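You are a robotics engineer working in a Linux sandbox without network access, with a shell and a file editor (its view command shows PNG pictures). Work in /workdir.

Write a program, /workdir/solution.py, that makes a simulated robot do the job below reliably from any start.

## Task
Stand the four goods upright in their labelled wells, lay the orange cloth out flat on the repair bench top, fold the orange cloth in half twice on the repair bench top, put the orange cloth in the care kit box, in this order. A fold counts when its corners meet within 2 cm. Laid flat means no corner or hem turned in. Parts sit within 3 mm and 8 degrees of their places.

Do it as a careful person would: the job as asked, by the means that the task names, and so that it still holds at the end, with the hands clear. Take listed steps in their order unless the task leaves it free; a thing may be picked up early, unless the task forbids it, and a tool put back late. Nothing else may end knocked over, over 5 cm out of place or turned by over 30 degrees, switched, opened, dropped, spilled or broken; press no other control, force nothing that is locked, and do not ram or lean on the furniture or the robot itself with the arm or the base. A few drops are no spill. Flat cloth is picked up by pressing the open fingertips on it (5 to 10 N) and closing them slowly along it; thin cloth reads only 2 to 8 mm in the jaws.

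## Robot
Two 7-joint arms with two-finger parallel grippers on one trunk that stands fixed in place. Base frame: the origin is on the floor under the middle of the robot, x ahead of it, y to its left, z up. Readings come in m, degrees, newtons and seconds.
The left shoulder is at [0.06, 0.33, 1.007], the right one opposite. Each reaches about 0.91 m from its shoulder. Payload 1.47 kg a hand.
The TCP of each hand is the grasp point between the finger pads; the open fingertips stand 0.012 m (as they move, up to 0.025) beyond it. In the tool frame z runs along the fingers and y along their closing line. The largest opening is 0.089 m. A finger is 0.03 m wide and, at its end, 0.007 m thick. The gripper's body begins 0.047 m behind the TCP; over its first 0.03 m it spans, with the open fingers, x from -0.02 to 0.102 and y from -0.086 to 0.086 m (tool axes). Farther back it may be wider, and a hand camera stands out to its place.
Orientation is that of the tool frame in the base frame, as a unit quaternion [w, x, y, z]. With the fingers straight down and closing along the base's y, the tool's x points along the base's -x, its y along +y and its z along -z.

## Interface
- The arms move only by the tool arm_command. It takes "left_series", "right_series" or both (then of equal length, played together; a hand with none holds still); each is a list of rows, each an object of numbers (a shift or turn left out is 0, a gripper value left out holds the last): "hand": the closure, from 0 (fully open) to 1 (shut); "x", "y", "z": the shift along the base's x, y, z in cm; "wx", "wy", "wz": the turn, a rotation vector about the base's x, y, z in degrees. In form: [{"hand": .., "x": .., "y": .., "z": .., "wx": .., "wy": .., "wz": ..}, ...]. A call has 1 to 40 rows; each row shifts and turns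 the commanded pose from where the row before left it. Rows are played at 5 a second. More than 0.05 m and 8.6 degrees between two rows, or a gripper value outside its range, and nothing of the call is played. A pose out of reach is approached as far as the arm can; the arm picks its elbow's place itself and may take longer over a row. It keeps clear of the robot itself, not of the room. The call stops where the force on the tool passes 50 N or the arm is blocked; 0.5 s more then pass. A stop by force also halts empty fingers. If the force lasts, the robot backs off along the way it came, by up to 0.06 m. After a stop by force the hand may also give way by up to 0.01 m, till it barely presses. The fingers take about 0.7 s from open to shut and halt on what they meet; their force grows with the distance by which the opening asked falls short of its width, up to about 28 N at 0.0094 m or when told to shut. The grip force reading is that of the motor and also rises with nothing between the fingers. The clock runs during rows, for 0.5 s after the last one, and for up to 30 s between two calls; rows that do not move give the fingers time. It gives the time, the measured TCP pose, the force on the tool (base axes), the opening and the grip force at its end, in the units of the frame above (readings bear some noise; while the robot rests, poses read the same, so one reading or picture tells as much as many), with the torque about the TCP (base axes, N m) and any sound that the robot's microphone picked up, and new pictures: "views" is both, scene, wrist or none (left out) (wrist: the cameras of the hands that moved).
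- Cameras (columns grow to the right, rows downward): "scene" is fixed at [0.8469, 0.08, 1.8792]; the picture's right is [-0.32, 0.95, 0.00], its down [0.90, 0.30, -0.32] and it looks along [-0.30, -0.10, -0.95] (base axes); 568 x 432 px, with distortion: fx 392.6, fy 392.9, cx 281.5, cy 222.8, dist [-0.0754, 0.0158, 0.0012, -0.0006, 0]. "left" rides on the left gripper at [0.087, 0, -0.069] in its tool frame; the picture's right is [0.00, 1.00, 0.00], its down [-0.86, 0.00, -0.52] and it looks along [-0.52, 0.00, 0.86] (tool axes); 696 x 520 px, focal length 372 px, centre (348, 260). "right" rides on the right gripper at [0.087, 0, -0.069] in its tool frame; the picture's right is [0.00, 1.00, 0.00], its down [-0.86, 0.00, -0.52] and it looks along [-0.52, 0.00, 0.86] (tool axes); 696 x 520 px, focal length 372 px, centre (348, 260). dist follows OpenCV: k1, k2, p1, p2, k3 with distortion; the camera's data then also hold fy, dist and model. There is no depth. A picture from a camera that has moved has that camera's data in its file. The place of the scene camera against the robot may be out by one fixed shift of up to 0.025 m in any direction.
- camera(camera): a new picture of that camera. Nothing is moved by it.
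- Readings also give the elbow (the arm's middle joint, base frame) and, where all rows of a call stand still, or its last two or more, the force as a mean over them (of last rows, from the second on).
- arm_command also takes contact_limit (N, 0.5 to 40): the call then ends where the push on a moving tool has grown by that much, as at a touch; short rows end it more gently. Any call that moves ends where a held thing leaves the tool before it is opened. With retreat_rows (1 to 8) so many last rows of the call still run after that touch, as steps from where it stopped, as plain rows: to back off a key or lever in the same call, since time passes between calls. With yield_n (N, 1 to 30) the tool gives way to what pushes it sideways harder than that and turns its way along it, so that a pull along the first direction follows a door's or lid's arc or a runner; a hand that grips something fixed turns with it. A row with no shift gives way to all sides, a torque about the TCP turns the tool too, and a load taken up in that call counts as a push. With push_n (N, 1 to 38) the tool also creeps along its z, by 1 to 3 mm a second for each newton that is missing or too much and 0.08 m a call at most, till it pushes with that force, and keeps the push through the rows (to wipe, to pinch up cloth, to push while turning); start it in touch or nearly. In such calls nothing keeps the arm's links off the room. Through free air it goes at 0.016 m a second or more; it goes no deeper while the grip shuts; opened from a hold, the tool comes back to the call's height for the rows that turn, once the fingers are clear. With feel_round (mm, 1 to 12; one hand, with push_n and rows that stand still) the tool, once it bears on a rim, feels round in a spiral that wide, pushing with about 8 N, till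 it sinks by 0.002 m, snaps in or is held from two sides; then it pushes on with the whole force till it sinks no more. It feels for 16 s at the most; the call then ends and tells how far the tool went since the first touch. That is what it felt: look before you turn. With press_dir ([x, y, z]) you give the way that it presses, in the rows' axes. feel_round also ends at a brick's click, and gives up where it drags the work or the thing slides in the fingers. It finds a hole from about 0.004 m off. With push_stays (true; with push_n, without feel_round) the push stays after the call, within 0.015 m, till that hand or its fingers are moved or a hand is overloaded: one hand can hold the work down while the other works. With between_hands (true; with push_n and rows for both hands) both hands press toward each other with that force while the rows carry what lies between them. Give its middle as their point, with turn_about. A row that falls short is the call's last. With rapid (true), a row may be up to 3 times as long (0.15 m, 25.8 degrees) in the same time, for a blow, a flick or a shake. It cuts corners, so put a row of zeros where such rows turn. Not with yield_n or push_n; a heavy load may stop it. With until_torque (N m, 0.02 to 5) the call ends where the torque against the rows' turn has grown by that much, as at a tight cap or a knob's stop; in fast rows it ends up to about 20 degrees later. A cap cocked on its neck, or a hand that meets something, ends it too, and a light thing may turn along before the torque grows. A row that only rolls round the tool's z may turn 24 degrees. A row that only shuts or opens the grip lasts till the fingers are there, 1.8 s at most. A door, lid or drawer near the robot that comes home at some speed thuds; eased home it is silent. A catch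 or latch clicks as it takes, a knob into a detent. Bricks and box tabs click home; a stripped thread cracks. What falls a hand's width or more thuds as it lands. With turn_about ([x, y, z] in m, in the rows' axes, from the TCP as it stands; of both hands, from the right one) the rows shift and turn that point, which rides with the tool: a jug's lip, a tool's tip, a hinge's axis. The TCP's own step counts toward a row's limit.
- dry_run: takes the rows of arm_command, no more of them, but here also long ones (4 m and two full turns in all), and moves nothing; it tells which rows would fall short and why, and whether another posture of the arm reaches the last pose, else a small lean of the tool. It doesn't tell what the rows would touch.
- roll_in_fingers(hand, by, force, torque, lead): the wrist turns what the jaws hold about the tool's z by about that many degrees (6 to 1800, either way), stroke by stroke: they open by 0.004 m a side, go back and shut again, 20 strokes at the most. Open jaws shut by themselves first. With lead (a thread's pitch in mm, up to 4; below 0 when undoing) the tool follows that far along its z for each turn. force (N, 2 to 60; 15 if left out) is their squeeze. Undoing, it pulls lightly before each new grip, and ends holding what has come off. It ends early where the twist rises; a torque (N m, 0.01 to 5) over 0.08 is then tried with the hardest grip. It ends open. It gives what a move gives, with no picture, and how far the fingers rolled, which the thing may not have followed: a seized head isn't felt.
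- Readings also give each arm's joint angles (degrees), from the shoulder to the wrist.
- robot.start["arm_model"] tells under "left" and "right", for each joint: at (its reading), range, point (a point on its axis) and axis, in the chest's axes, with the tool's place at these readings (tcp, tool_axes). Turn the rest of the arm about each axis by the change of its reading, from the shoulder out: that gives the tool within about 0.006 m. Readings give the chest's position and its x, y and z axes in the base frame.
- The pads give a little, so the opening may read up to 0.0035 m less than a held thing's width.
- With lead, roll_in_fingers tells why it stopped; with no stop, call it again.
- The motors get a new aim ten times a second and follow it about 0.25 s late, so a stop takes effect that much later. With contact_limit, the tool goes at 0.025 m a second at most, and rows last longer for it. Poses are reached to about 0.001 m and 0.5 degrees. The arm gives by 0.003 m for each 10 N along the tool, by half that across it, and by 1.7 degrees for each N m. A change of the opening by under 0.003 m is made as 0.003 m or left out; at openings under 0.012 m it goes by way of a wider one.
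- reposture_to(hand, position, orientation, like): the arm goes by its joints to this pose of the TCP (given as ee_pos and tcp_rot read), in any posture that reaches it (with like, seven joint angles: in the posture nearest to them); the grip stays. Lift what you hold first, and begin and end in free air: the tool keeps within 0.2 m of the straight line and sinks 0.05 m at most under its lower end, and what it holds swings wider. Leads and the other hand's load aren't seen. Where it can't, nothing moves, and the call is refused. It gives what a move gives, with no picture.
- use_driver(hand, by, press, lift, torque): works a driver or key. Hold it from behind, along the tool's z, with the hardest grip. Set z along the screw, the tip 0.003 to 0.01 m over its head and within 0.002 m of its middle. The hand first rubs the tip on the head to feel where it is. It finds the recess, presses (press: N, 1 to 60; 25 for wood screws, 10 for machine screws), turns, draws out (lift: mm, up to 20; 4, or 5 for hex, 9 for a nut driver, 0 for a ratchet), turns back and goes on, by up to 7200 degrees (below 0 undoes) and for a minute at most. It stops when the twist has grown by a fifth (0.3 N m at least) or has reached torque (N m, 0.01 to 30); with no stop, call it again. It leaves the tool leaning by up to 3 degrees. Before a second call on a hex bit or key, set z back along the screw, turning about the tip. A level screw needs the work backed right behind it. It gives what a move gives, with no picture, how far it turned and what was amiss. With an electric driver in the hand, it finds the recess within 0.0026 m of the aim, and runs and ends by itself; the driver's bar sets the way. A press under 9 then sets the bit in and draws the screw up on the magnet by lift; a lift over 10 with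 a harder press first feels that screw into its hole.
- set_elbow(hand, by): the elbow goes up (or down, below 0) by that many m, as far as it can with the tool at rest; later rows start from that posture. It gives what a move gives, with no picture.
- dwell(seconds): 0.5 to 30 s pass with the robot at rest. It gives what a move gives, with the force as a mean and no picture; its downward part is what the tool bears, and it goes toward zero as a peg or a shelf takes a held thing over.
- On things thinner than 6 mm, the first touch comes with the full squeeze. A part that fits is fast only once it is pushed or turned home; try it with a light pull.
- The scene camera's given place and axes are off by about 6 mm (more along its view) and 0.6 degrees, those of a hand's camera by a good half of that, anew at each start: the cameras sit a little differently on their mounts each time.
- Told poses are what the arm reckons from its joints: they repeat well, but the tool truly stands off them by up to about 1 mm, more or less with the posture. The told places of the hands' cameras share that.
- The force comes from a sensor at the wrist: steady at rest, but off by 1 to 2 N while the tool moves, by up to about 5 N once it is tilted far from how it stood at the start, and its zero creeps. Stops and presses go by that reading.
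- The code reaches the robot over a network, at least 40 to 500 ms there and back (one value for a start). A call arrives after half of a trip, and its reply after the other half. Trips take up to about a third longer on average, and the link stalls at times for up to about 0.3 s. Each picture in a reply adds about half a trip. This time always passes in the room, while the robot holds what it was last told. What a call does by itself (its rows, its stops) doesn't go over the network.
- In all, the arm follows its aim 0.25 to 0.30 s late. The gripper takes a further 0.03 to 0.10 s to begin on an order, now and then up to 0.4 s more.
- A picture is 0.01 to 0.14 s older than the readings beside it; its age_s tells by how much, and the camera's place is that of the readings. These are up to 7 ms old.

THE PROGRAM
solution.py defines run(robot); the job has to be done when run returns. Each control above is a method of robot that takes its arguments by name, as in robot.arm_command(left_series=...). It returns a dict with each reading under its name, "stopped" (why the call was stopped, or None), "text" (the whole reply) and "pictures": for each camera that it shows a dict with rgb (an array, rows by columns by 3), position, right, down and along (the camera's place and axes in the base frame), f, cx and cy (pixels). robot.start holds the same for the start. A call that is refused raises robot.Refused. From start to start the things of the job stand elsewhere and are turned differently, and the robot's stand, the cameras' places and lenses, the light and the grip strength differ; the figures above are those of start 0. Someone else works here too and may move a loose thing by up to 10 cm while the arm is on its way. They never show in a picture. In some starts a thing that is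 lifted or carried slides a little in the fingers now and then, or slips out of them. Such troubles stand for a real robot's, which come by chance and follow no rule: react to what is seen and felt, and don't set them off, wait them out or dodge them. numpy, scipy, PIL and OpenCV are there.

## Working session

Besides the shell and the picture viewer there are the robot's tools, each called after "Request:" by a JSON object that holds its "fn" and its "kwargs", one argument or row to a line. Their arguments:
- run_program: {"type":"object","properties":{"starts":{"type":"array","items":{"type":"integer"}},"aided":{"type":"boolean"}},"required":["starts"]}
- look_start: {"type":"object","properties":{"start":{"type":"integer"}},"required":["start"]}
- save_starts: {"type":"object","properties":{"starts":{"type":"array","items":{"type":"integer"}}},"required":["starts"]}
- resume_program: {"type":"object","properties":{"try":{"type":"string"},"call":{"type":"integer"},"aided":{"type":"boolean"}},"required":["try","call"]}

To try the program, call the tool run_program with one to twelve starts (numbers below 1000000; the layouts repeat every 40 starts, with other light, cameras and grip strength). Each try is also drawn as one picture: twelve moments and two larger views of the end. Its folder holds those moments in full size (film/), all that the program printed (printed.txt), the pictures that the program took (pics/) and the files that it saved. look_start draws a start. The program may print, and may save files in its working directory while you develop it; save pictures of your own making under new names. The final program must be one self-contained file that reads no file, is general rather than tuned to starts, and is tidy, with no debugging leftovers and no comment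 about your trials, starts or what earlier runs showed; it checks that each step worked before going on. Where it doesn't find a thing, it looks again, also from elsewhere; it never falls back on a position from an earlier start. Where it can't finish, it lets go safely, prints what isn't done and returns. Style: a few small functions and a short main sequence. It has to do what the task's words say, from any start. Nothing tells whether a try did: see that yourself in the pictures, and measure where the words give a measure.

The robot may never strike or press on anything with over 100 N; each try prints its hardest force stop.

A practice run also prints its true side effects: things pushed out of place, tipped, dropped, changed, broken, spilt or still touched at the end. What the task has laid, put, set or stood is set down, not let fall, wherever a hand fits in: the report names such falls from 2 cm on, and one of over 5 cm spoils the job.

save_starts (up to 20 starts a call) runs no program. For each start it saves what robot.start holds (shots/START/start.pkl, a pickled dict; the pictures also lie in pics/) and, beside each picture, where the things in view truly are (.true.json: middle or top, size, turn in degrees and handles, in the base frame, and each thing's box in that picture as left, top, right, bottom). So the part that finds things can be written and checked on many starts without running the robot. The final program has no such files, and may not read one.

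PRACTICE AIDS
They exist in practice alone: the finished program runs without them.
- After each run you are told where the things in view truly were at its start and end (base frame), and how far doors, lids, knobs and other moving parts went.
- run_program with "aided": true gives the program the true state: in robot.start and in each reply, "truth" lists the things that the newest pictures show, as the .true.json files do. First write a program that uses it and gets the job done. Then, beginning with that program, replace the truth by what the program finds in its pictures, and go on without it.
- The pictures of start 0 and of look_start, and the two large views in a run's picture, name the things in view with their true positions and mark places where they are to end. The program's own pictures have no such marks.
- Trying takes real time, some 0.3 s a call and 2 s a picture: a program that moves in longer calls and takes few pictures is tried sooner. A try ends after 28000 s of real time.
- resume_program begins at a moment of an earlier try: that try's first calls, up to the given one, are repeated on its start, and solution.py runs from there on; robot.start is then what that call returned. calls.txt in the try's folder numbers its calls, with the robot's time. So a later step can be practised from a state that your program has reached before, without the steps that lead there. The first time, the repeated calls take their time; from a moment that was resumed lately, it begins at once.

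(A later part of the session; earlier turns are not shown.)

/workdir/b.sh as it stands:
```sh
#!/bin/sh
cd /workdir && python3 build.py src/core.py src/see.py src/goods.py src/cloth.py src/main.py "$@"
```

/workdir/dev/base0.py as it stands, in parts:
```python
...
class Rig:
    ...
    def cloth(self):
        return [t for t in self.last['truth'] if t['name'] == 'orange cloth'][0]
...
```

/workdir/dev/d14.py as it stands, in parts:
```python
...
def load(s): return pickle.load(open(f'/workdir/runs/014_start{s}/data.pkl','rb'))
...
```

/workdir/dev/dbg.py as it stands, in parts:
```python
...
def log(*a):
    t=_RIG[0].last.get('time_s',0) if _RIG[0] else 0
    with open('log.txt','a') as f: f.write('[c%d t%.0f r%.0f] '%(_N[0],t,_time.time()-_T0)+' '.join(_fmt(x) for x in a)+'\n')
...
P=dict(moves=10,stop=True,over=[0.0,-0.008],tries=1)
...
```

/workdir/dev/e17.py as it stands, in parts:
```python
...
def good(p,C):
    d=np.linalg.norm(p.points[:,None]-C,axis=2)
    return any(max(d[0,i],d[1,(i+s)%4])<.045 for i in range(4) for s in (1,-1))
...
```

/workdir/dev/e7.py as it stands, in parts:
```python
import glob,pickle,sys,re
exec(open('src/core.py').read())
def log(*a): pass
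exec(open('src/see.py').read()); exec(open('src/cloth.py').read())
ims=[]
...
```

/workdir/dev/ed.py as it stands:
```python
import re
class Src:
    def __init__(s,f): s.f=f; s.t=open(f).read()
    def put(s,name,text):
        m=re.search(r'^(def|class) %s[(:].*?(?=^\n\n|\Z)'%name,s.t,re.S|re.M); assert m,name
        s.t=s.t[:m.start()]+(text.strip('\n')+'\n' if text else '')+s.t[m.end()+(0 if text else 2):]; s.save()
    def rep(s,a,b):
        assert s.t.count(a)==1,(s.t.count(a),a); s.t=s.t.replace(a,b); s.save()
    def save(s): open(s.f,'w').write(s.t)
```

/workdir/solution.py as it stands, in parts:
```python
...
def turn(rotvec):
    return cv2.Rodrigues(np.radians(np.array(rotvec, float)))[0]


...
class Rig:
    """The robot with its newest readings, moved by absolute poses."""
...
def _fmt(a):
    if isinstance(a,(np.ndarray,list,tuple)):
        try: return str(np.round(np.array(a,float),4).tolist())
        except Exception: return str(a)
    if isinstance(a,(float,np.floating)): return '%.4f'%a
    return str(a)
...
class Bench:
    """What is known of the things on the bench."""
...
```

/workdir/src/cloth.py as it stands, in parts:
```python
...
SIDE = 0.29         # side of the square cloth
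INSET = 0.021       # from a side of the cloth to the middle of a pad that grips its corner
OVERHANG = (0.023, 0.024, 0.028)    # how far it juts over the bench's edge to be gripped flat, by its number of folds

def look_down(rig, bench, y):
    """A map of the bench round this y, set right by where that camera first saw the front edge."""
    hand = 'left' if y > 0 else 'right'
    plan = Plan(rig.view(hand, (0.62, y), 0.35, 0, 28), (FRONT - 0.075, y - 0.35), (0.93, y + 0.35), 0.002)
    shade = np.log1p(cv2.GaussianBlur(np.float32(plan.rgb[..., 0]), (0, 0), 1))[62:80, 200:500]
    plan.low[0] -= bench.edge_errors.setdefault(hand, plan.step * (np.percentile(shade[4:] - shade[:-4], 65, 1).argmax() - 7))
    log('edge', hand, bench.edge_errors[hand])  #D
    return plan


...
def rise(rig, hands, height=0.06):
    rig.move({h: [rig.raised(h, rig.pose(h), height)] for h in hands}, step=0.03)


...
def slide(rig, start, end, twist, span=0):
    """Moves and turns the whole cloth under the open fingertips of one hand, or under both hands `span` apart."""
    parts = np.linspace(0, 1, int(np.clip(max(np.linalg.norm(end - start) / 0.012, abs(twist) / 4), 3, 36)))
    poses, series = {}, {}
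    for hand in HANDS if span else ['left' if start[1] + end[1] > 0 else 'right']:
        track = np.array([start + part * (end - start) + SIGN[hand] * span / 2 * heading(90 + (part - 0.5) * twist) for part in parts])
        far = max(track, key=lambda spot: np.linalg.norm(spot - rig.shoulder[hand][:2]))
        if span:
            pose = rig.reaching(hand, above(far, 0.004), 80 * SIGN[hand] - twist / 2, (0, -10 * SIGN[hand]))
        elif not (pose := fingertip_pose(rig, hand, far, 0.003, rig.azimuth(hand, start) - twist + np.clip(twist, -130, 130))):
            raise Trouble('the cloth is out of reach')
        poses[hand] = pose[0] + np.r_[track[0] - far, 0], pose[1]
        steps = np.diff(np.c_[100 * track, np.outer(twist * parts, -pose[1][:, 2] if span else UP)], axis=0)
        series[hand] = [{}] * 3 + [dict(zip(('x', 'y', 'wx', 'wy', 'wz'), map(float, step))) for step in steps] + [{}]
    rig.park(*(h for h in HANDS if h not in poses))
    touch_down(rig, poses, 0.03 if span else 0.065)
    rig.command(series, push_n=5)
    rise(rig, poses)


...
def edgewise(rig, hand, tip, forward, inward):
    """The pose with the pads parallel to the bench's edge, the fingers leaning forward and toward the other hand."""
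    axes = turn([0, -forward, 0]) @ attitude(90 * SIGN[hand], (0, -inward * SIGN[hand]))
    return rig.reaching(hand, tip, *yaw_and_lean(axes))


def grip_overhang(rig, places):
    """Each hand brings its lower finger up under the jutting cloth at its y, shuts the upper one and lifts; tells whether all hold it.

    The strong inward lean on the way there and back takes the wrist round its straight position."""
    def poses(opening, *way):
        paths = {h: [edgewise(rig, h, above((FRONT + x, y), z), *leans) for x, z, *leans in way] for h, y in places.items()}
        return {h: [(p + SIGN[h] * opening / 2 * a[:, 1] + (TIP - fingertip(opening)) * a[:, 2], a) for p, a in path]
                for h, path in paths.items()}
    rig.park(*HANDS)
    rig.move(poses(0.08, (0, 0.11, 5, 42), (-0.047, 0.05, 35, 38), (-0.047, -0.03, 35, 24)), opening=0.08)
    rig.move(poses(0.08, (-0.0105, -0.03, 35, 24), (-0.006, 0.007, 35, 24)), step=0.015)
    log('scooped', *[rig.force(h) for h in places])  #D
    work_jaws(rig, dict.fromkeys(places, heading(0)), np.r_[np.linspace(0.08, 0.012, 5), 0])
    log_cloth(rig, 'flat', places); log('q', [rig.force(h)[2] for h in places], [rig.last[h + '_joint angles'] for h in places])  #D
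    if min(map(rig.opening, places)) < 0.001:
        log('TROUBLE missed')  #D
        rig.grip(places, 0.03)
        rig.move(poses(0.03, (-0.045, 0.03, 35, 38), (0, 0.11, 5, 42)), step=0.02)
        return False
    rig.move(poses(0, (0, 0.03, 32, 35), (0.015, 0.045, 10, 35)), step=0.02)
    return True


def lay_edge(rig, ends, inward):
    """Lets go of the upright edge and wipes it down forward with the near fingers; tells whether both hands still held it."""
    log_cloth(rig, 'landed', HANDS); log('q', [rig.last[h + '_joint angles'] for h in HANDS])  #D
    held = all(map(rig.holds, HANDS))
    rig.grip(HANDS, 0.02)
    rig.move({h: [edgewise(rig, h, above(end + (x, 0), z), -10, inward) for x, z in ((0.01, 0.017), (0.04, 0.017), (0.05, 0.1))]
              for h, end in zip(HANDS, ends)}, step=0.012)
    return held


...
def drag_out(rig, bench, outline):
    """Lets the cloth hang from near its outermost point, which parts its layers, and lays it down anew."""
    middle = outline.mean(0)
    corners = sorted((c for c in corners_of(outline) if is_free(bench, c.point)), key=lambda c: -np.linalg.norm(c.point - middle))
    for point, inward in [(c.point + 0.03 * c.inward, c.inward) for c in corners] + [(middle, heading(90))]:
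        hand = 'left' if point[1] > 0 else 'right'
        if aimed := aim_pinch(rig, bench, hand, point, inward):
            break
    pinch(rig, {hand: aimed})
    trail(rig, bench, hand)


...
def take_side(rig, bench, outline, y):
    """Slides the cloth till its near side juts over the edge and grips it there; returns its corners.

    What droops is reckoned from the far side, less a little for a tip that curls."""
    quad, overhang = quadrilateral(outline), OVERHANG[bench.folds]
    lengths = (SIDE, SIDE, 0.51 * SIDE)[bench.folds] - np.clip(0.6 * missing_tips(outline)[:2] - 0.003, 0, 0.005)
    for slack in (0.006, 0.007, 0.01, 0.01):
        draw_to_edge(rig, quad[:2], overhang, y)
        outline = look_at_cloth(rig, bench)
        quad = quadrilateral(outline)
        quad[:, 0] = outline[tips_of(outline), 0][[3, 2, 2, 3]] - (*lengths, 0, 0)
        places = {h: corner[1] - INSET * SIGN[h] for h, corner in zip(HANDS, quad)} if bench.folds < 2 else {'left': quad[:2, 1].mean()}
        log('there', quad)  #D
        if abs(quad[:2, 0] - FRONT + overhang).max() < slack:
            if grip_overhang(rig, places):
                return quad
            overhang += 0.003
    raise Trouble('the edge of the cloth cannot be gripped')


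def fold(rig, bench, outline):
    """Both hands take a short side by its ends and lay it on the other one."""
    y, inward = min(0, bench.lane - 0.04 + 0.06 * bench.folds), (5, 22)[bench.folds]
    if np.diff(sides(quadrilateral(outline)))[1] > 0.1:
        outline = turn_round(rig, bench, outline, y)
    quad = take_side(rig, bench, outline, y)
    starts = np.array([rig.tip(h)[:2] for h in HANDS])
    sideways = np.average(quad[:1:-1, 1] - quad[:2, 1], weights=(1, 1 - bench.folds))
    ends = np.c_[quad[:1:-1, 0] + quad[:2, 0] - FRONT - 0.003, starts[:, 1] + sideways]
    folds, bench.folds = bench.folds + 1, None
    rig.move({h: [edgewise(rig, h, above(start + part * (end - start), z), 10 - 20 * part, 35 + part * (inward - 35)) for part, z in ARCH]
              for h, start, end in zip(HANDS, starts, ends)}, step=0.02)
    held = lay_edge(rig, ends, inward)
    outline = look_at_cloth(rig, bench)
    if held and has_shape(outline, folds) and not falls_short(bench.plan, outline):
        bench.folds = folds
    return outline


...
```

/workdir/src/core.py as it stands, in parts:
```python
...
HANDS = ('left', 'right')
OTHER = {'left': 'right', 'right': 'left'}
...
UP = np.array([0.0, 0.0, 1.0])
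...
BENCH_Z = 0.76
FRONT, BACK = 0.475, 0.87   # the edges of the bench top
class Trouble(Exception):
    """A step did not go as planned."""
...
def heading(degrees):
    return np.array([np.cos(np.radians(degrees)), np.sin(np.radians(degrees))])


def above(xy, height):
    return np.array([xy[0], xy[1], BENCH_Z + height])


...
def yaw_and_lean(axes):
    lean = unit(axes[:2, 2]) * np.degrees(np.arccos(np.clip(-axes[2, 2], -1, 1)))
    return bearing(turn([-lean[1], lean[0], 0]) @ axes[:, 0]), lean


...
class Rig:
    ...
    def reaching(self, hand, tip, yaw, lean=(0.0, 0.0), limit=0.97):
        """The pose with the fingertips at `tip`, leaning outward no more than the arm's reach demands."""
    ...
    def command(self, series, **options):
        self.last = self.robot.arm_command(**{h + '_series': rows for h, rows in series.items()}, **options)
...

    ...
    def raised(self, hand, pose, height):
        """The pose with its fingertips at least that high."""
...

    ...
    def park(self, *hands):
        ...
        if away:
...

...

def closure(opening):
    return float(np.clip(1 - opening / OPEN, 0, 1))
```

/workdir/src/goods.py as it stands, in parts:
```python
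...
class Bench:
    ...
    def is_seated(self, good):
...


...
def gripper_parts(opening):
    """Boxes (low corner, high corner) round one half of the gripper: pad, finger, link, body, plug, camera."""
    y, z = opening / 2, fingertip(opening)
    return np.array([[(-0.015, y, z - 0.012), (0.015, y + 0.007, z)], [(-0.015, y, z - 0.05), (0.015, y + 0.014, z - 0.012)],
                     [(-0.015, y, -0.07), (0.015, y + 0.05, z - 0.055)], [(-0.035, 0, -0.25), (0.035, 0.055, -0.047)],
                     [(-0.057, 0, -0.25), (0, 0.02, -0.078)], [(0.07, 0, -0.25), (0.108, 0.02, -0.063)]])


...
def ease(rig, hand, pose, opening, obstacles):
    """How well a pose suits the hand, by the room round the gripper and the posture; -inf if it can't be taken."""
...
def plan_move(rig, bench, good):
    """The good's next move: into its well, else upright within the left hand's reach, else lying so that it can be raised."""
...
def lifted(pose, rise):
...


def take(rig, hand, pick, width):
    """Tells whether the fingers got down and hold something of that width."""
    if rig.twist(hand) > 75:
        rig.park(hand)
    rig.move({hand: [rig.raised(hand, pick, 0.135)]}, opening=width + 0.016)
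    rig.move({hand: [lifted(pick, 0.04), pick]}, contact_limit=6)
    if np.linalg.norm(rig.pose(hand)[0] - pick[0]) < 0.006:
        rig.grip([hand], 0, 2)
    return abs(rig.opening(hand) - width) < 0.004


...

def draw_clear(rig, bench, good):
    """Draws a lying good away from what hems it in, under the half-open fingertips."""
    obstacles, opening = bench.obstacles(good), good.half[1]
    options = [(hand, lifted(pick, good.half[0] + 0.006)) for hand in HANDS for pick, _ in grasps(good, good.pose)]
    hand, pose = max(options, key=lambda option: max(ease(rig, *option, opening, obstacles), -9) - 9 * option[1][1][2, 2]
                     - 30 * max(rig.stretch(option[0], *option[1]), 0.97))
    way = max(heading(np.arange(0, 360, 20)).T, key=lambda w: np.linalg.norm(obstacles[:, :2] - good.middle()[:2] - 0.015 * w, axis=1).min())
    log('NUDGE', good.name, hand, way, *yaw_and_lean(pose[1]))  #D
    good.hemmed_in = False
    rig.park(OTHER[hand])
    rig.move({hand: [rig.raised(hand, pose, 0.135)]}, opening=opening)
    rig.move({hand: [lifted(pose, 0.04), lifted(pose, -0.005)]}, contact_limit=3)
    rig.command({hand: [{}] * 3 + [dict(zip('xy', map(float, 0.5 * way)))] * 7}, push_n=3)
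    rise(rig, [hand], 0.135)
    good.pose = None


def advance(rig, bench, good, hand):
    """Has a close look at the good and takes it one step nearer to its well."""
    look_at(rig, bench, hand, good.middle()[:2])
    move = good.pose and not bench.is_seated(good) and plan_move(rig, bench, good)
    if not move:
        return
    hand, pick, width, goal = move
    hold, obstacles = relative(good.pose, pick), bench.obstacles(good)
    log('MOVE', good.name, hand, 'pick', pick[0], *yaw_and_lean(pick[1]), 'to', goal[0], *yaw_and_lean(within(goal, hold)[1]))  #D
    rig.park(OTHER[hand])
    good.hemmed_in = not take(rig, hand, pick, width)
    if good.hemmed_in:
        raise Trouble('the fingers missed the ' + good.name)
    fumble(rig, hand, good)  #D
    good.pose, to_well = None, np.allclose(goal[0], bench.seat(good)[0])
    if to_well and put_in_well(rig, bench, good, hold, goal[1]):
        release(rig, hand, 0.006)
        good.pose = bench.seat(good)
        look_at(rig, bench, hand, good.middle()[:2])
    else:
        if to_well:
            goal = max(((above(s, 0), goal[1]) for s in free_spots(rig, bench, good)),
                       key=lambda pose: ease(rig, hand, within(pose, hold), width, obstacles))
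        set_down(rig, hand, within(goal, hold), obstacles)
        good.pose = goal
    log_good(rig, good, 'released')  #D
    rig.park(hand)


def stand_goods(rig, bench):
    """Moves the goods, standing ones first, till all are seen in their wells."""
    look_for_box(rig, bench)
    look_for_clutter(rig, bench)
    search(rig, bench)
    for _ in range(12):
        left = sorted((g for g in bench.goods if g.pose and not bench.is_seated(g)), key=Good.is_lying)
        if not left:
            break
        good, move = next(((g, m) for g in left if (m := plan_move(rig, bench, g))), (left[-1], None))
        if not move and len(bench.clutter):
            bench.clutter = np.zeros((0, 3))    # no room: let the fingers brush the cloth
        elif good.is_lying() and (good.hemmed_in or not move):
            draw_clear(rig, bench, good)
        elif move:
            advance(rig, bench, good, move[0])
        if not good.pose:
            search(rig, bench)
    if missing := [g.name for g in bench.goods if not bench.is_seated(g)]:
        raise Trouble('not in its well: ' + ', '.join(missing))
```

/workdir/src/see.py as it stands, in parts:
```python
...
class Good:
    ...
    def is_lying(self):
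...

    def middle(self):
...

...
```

View /workdir/v/m.png

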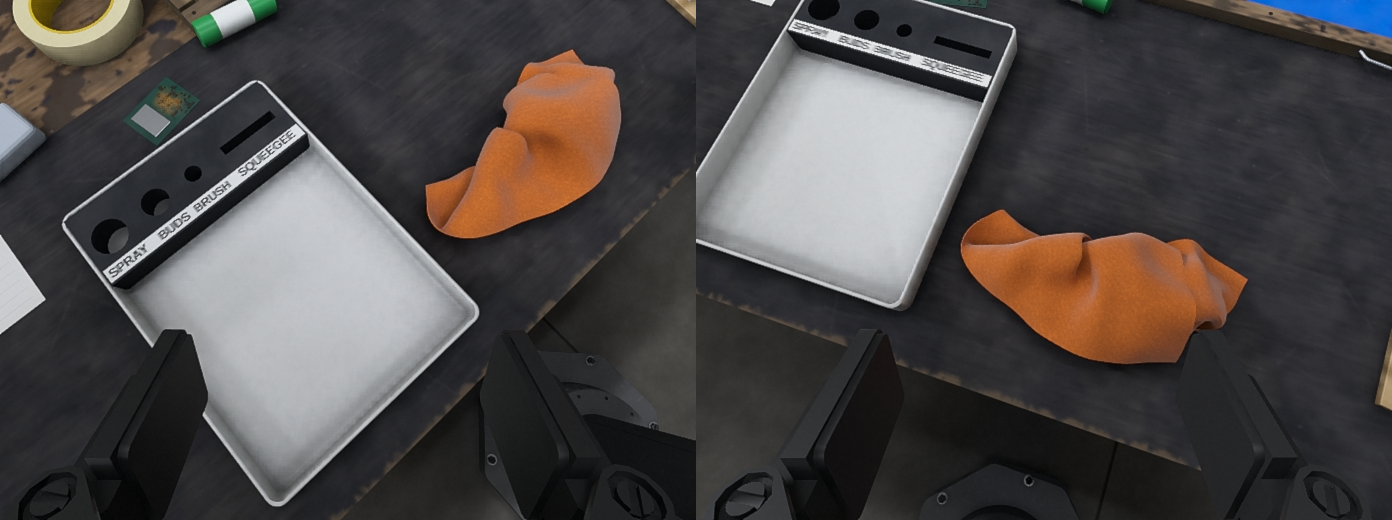

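```bash
cd /workdir && cp src/cloth.py dev/cloth_v8.py && cp src/goods.py dev/goods_v8.py && python3 - <<'E'
import sys; sys.path.insert(0,'dev')
from ed import Src
g=Src('src/goods.py'); c=Src('src/cloth.py')
g.rep("""    return np.array([[(-0.015, y, z - 0.012), (0.015, y + 0.007, z)], [(-0.015, y, z - 0.05), (0.015, y + 0.014, z - 0.012)],""",
"""    return np.array([[(-0.015, 0, z - 0.012), (0.015, y + 0.007, z)], [(-0.015, 0, z - 0.05), (0.015, y + 0.014, z - 0.012)],""")
g.rep("    return abs(rig.opening(hand) - width) < 0.004","    return -0.004 < rig.opening(hand) - width < 0.0021")
g.put('draw_clear','''
def draw_clear(rig, bench, good):
    """Draws a lying good away from what hems it in, under the nearly shut fingertips."""
    obstacles, opening, top = bench.obstacles(good), good.half[1] / 2, good.middle() + good.half[0] * UP
    hand, pose = max(((h, rig.reaching(h, top + 0.002 * UP, yaw, limit=0.96)) for h in HANDS for yaw in range(0, 360, 15)),
                     key=lambda option: max(ease(rig, *option, opening, obstacles), -9) - 15 * option[1][1][2, 2])
    way = max(heading(np.arange(0, 360, 20)).T, key=lambda w: np.linalg.norm(obstacles[:, :2] - top[:2] - 0.015 * w, axis=1).min())
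    log('NUDGE', good.name, hand, way, *yaw_and_lean(pose[1]))  #D
    good.pose, good.hemmed_in = (good.pose[0] + np.r_[0.02 * way, 0], good.pose[1]), False
    rig.park(OTHER[hand])
    rig.move({hand: [rig.raised(hand, pose, 0.135)]}, opening=opening)
    rig.move({hand: [lifted(pose, 0.04), lifted(pose, -0.005)]}, contact_limit=3)
    rig.command({hand: [{}] * 3 + [dict(zip('xy', map(float, 0.5 * way)))] * 7}, push_n=3, press_dir=[0, 0, -1])
    rise(rig, [hand], 0.135)
''')
g.rep("""    move = good.pose and not bench.is_seated(good) and plan_move(rig, bench, good)
    if not move:
        return
""","""    if not good.pose or bench.is_seated(good):
        return
    move = plan_move(rig, bench, good)
    if good.is_lying() and (good.hemmed_in or not move):
        return draw_clear(rig, bench, good)
    if not move:
        raise Trouble('the fingers cannot get round the ' + good.name)
""")
g.rep("""        good, move = next(((g, m) for g in left if (m := plan_move(rig, bench, g))), (left[-1], None))
        if not move and len(bench.clutter):
            bench.clutter = np.zeros((0, 3))    # no room: let the fingers brush the cloth
        elif good.is_lying() and (good.hemmed_in or not move):
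            draw_clear(rig, bench, good)
        elif move:
            advance(rig, bench, good, move[0])
""","""        good, move = next(((g, m) for g in left if (m := plan_move(rig, bench, g))), (left[-1], None))
        if not move and np.any(bench.clutter[:, 2] > BENCH_Z):
            bench.clutter[:, 2] = BENCH_Z - 0.01    # no room: let the fingers brush the cloth
        else:
            advance(rig, bench, good, move[0] if move else nearer_hand(good.middle()[1]))
""")
k=Src('src/core.py')
k.rep('''def closure(opening):''','''def nearer_hand(y):
    return 'left' if y > 0 else 'right'


def closure(opening):''')
c.rep("    hand = 'left' if y > 0 else 'right'\n","    hand = nearer_hand(y)\n")
c.rep("['left' if start[1] + end[1] > 0 else 'right']","[nearer_hand(start[1] + end[1])]")
c.rep("        hand = 'left' if point[1] > 0 else 'right'\n","        hand = nearer_hand(point[1])\n")
c.rep("INSET = 0.021 ","INSET = 0.019 ")
c.rep("OVERHANG = (0.023, 0.024, 0.028)","OVERHANG = (0.023, 0.024, 0.026)")
c.rep("def grip_overhang(rig, places):","def grip_overhang(rig, places, thickest=0.02):")
c.rep("    if min(map(rig.opening, places)) < 0.001:","    if not all(0.001 < rig.opening(h) < thickest for h in places):")
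c.rep("    for slack in (0.006, 0.007, 0.01, 0.01):","    for slack, change in ((0.006, 0.003), (0.007, -0.006), (0.008, 0.004), (0.01, 0.003), (0.01, 0)):")
c.rep("""            if grip_overhang(rig, places):
                return quad
            overhang += 0.003""","""            if grip_overhang(rig, places, 0.02 if bench.folds < 2 else 0.008):
                return quad
            overhang += change""")
c.rep("def lay_edge(rig, ends, inward):","def lay_edge(rig, ends, inward, lighter=0.0):")
c.rep("""    rig.move({h: [edgewise(rig, h, above(end + (x, 0), z), -10, inward) for x, z in ((0.01, 0.017), (0.04, 0.017), (0.05, 0.1))]
              for h, end in zip(HANDS, ends)}, step=0.012)""","""    wipe = (0.01, 0.017), (0.04 - lighter, 0.017 + lighter), (0.05 - lighter, 0.1)
    rig.move({h: [edgewise(rig, h, above(end + (x, 0), z), -10, inward) for x, z in wipe] for h, end in zip(HANDS, ends)}, step=0.012)""")
c.rep("    held = lay_edge(rig, ends, inward)","    held = lay_edge(rig, ends, inward, 0.007 * (folds - 1))")
c.rep("quad[:2, 0] - FRONT - 0.003, starts","quad[:2, 0] - FRONT - 0.003 - 0.002 * bench.folds, starts")
E
cat > dev/t8.py <<'E'
_run = run
def run(robot):
    P.update(moves=20, tries=3, stop=False, limit=1350)
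    try:
        _run(robot)
    except Exception as e:
        import traceback; log(traceback.format_exc()[-900:])
E
grep -n "hemmed_in" src/*.py; ls dev | tr '\n' ' '
```

```text
src/goods.py:244:    good.pose, good.hemmed_in = (good.pose[0] + np.r_[0.02 * way, 0], good.pose[1]), False
src/goods.py:258:    if good.is_lying() and (good.hemmed_in or not move):
src/goods.py:266:    good.hemmed_in = not take(rig, hand, pick, width)
src/goods.py:267:    if good.hemmed_in:
src/see.py:83:        self.hemmed_in = False  # whether the fingers last failed to get round it
__pycache__ base0.py cl0.py cloth_v2.py cloth_v3.py cloth_v4.py cloth_v5.py cloth_v6.py cloth_v7.py cloth_v8.py col.py d14.py dbg.py e1.py e10.py e11.py e12.py e13.py e14.py e15.py e16.py e17.py e18.py e19.py e2.py e20.py e21.py e22.py e23.py e3.py e4.py e5.py e6.py e7.py e8.py e9.py ed.py gap.py goods_v7.py goods_v8.py kin.py lg.py lk.py mos.py off.py params.txt r1.py r2.py sm.py summ.py t1.py t2.py t3.py t4.py t5.py t6.py t7.py t8.py tr.py util.py x1.py x2.py x3.py x4.py xlib.py 
```

```bash
cd /workdir && ./b.sh dev/t8.py && cat > dev/e24.py <<'E'
import sys,pickle,numpy as np
sys.path.insert(0,'.')
import solution as S
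S.log=lambda *a:print(*[S._fmt(x) for x in a])
class R: start=pickle.load(open('shots/0/start.pkl','rb'))
rig=S.Rig(R); rig.move=rig.command=rig.park=lambda *a,**k:None
for name,xy,yaw in [('tube',(0.868,0.146),90),('brush',(0.859,0.093),90),('squeegee',(0.838,0.08),90),('squeegee',(0.675,0.276),0),('brush',(0.85,-0.09),90),('spray',(0.553,0.198),0)]:
    b=S.Bench(); b.box=np.array([0.65,0.28,0])
    g=next(g for g in b.goods if g.name==name)
    g.pose=S.above(np.array(xy)-S.heading(yaw)*g.length/2,g.half[0]+0.004*(xy[0]<.8)),S.turn(S.UP*yaw)@S.turn([0,90,0])
    print(name,xy,bool(S.plan_move(rig,b,g))); S.draw_clear(rig,b,g)
E
python3 dev/e24.py; rm -f log.txt
```

```text
tube (0.868, 0.146) False
NUDGE tube left [-1.0, 0.0] -15.0000 [31.2004, -7.1089]
brush (0.859, 0.093) False
NUDGE brush left [-1.0, 0.0] -15.0000 [32.5951, -9.6725]
squeegee (0.838, 0.08) False
NUDGE squeegee left [-1.0, 0.0] -15.0000 [27.6085, -8.8752]
squeegee (0.675, 0.276) True
NUDGE squeegee left [-1.0, 0.0] 0.0000 [0.0, 0.0]
brush (0.85, -0.09) False
NUDGE brush right [-1.0, 0.0] 15.0000 [29.6625, 9.0076]
spray (0.553, 0.198) False
NUDGE spray left [0.1736, 0.9848] 0.0000 [0.0, 0.0]
```

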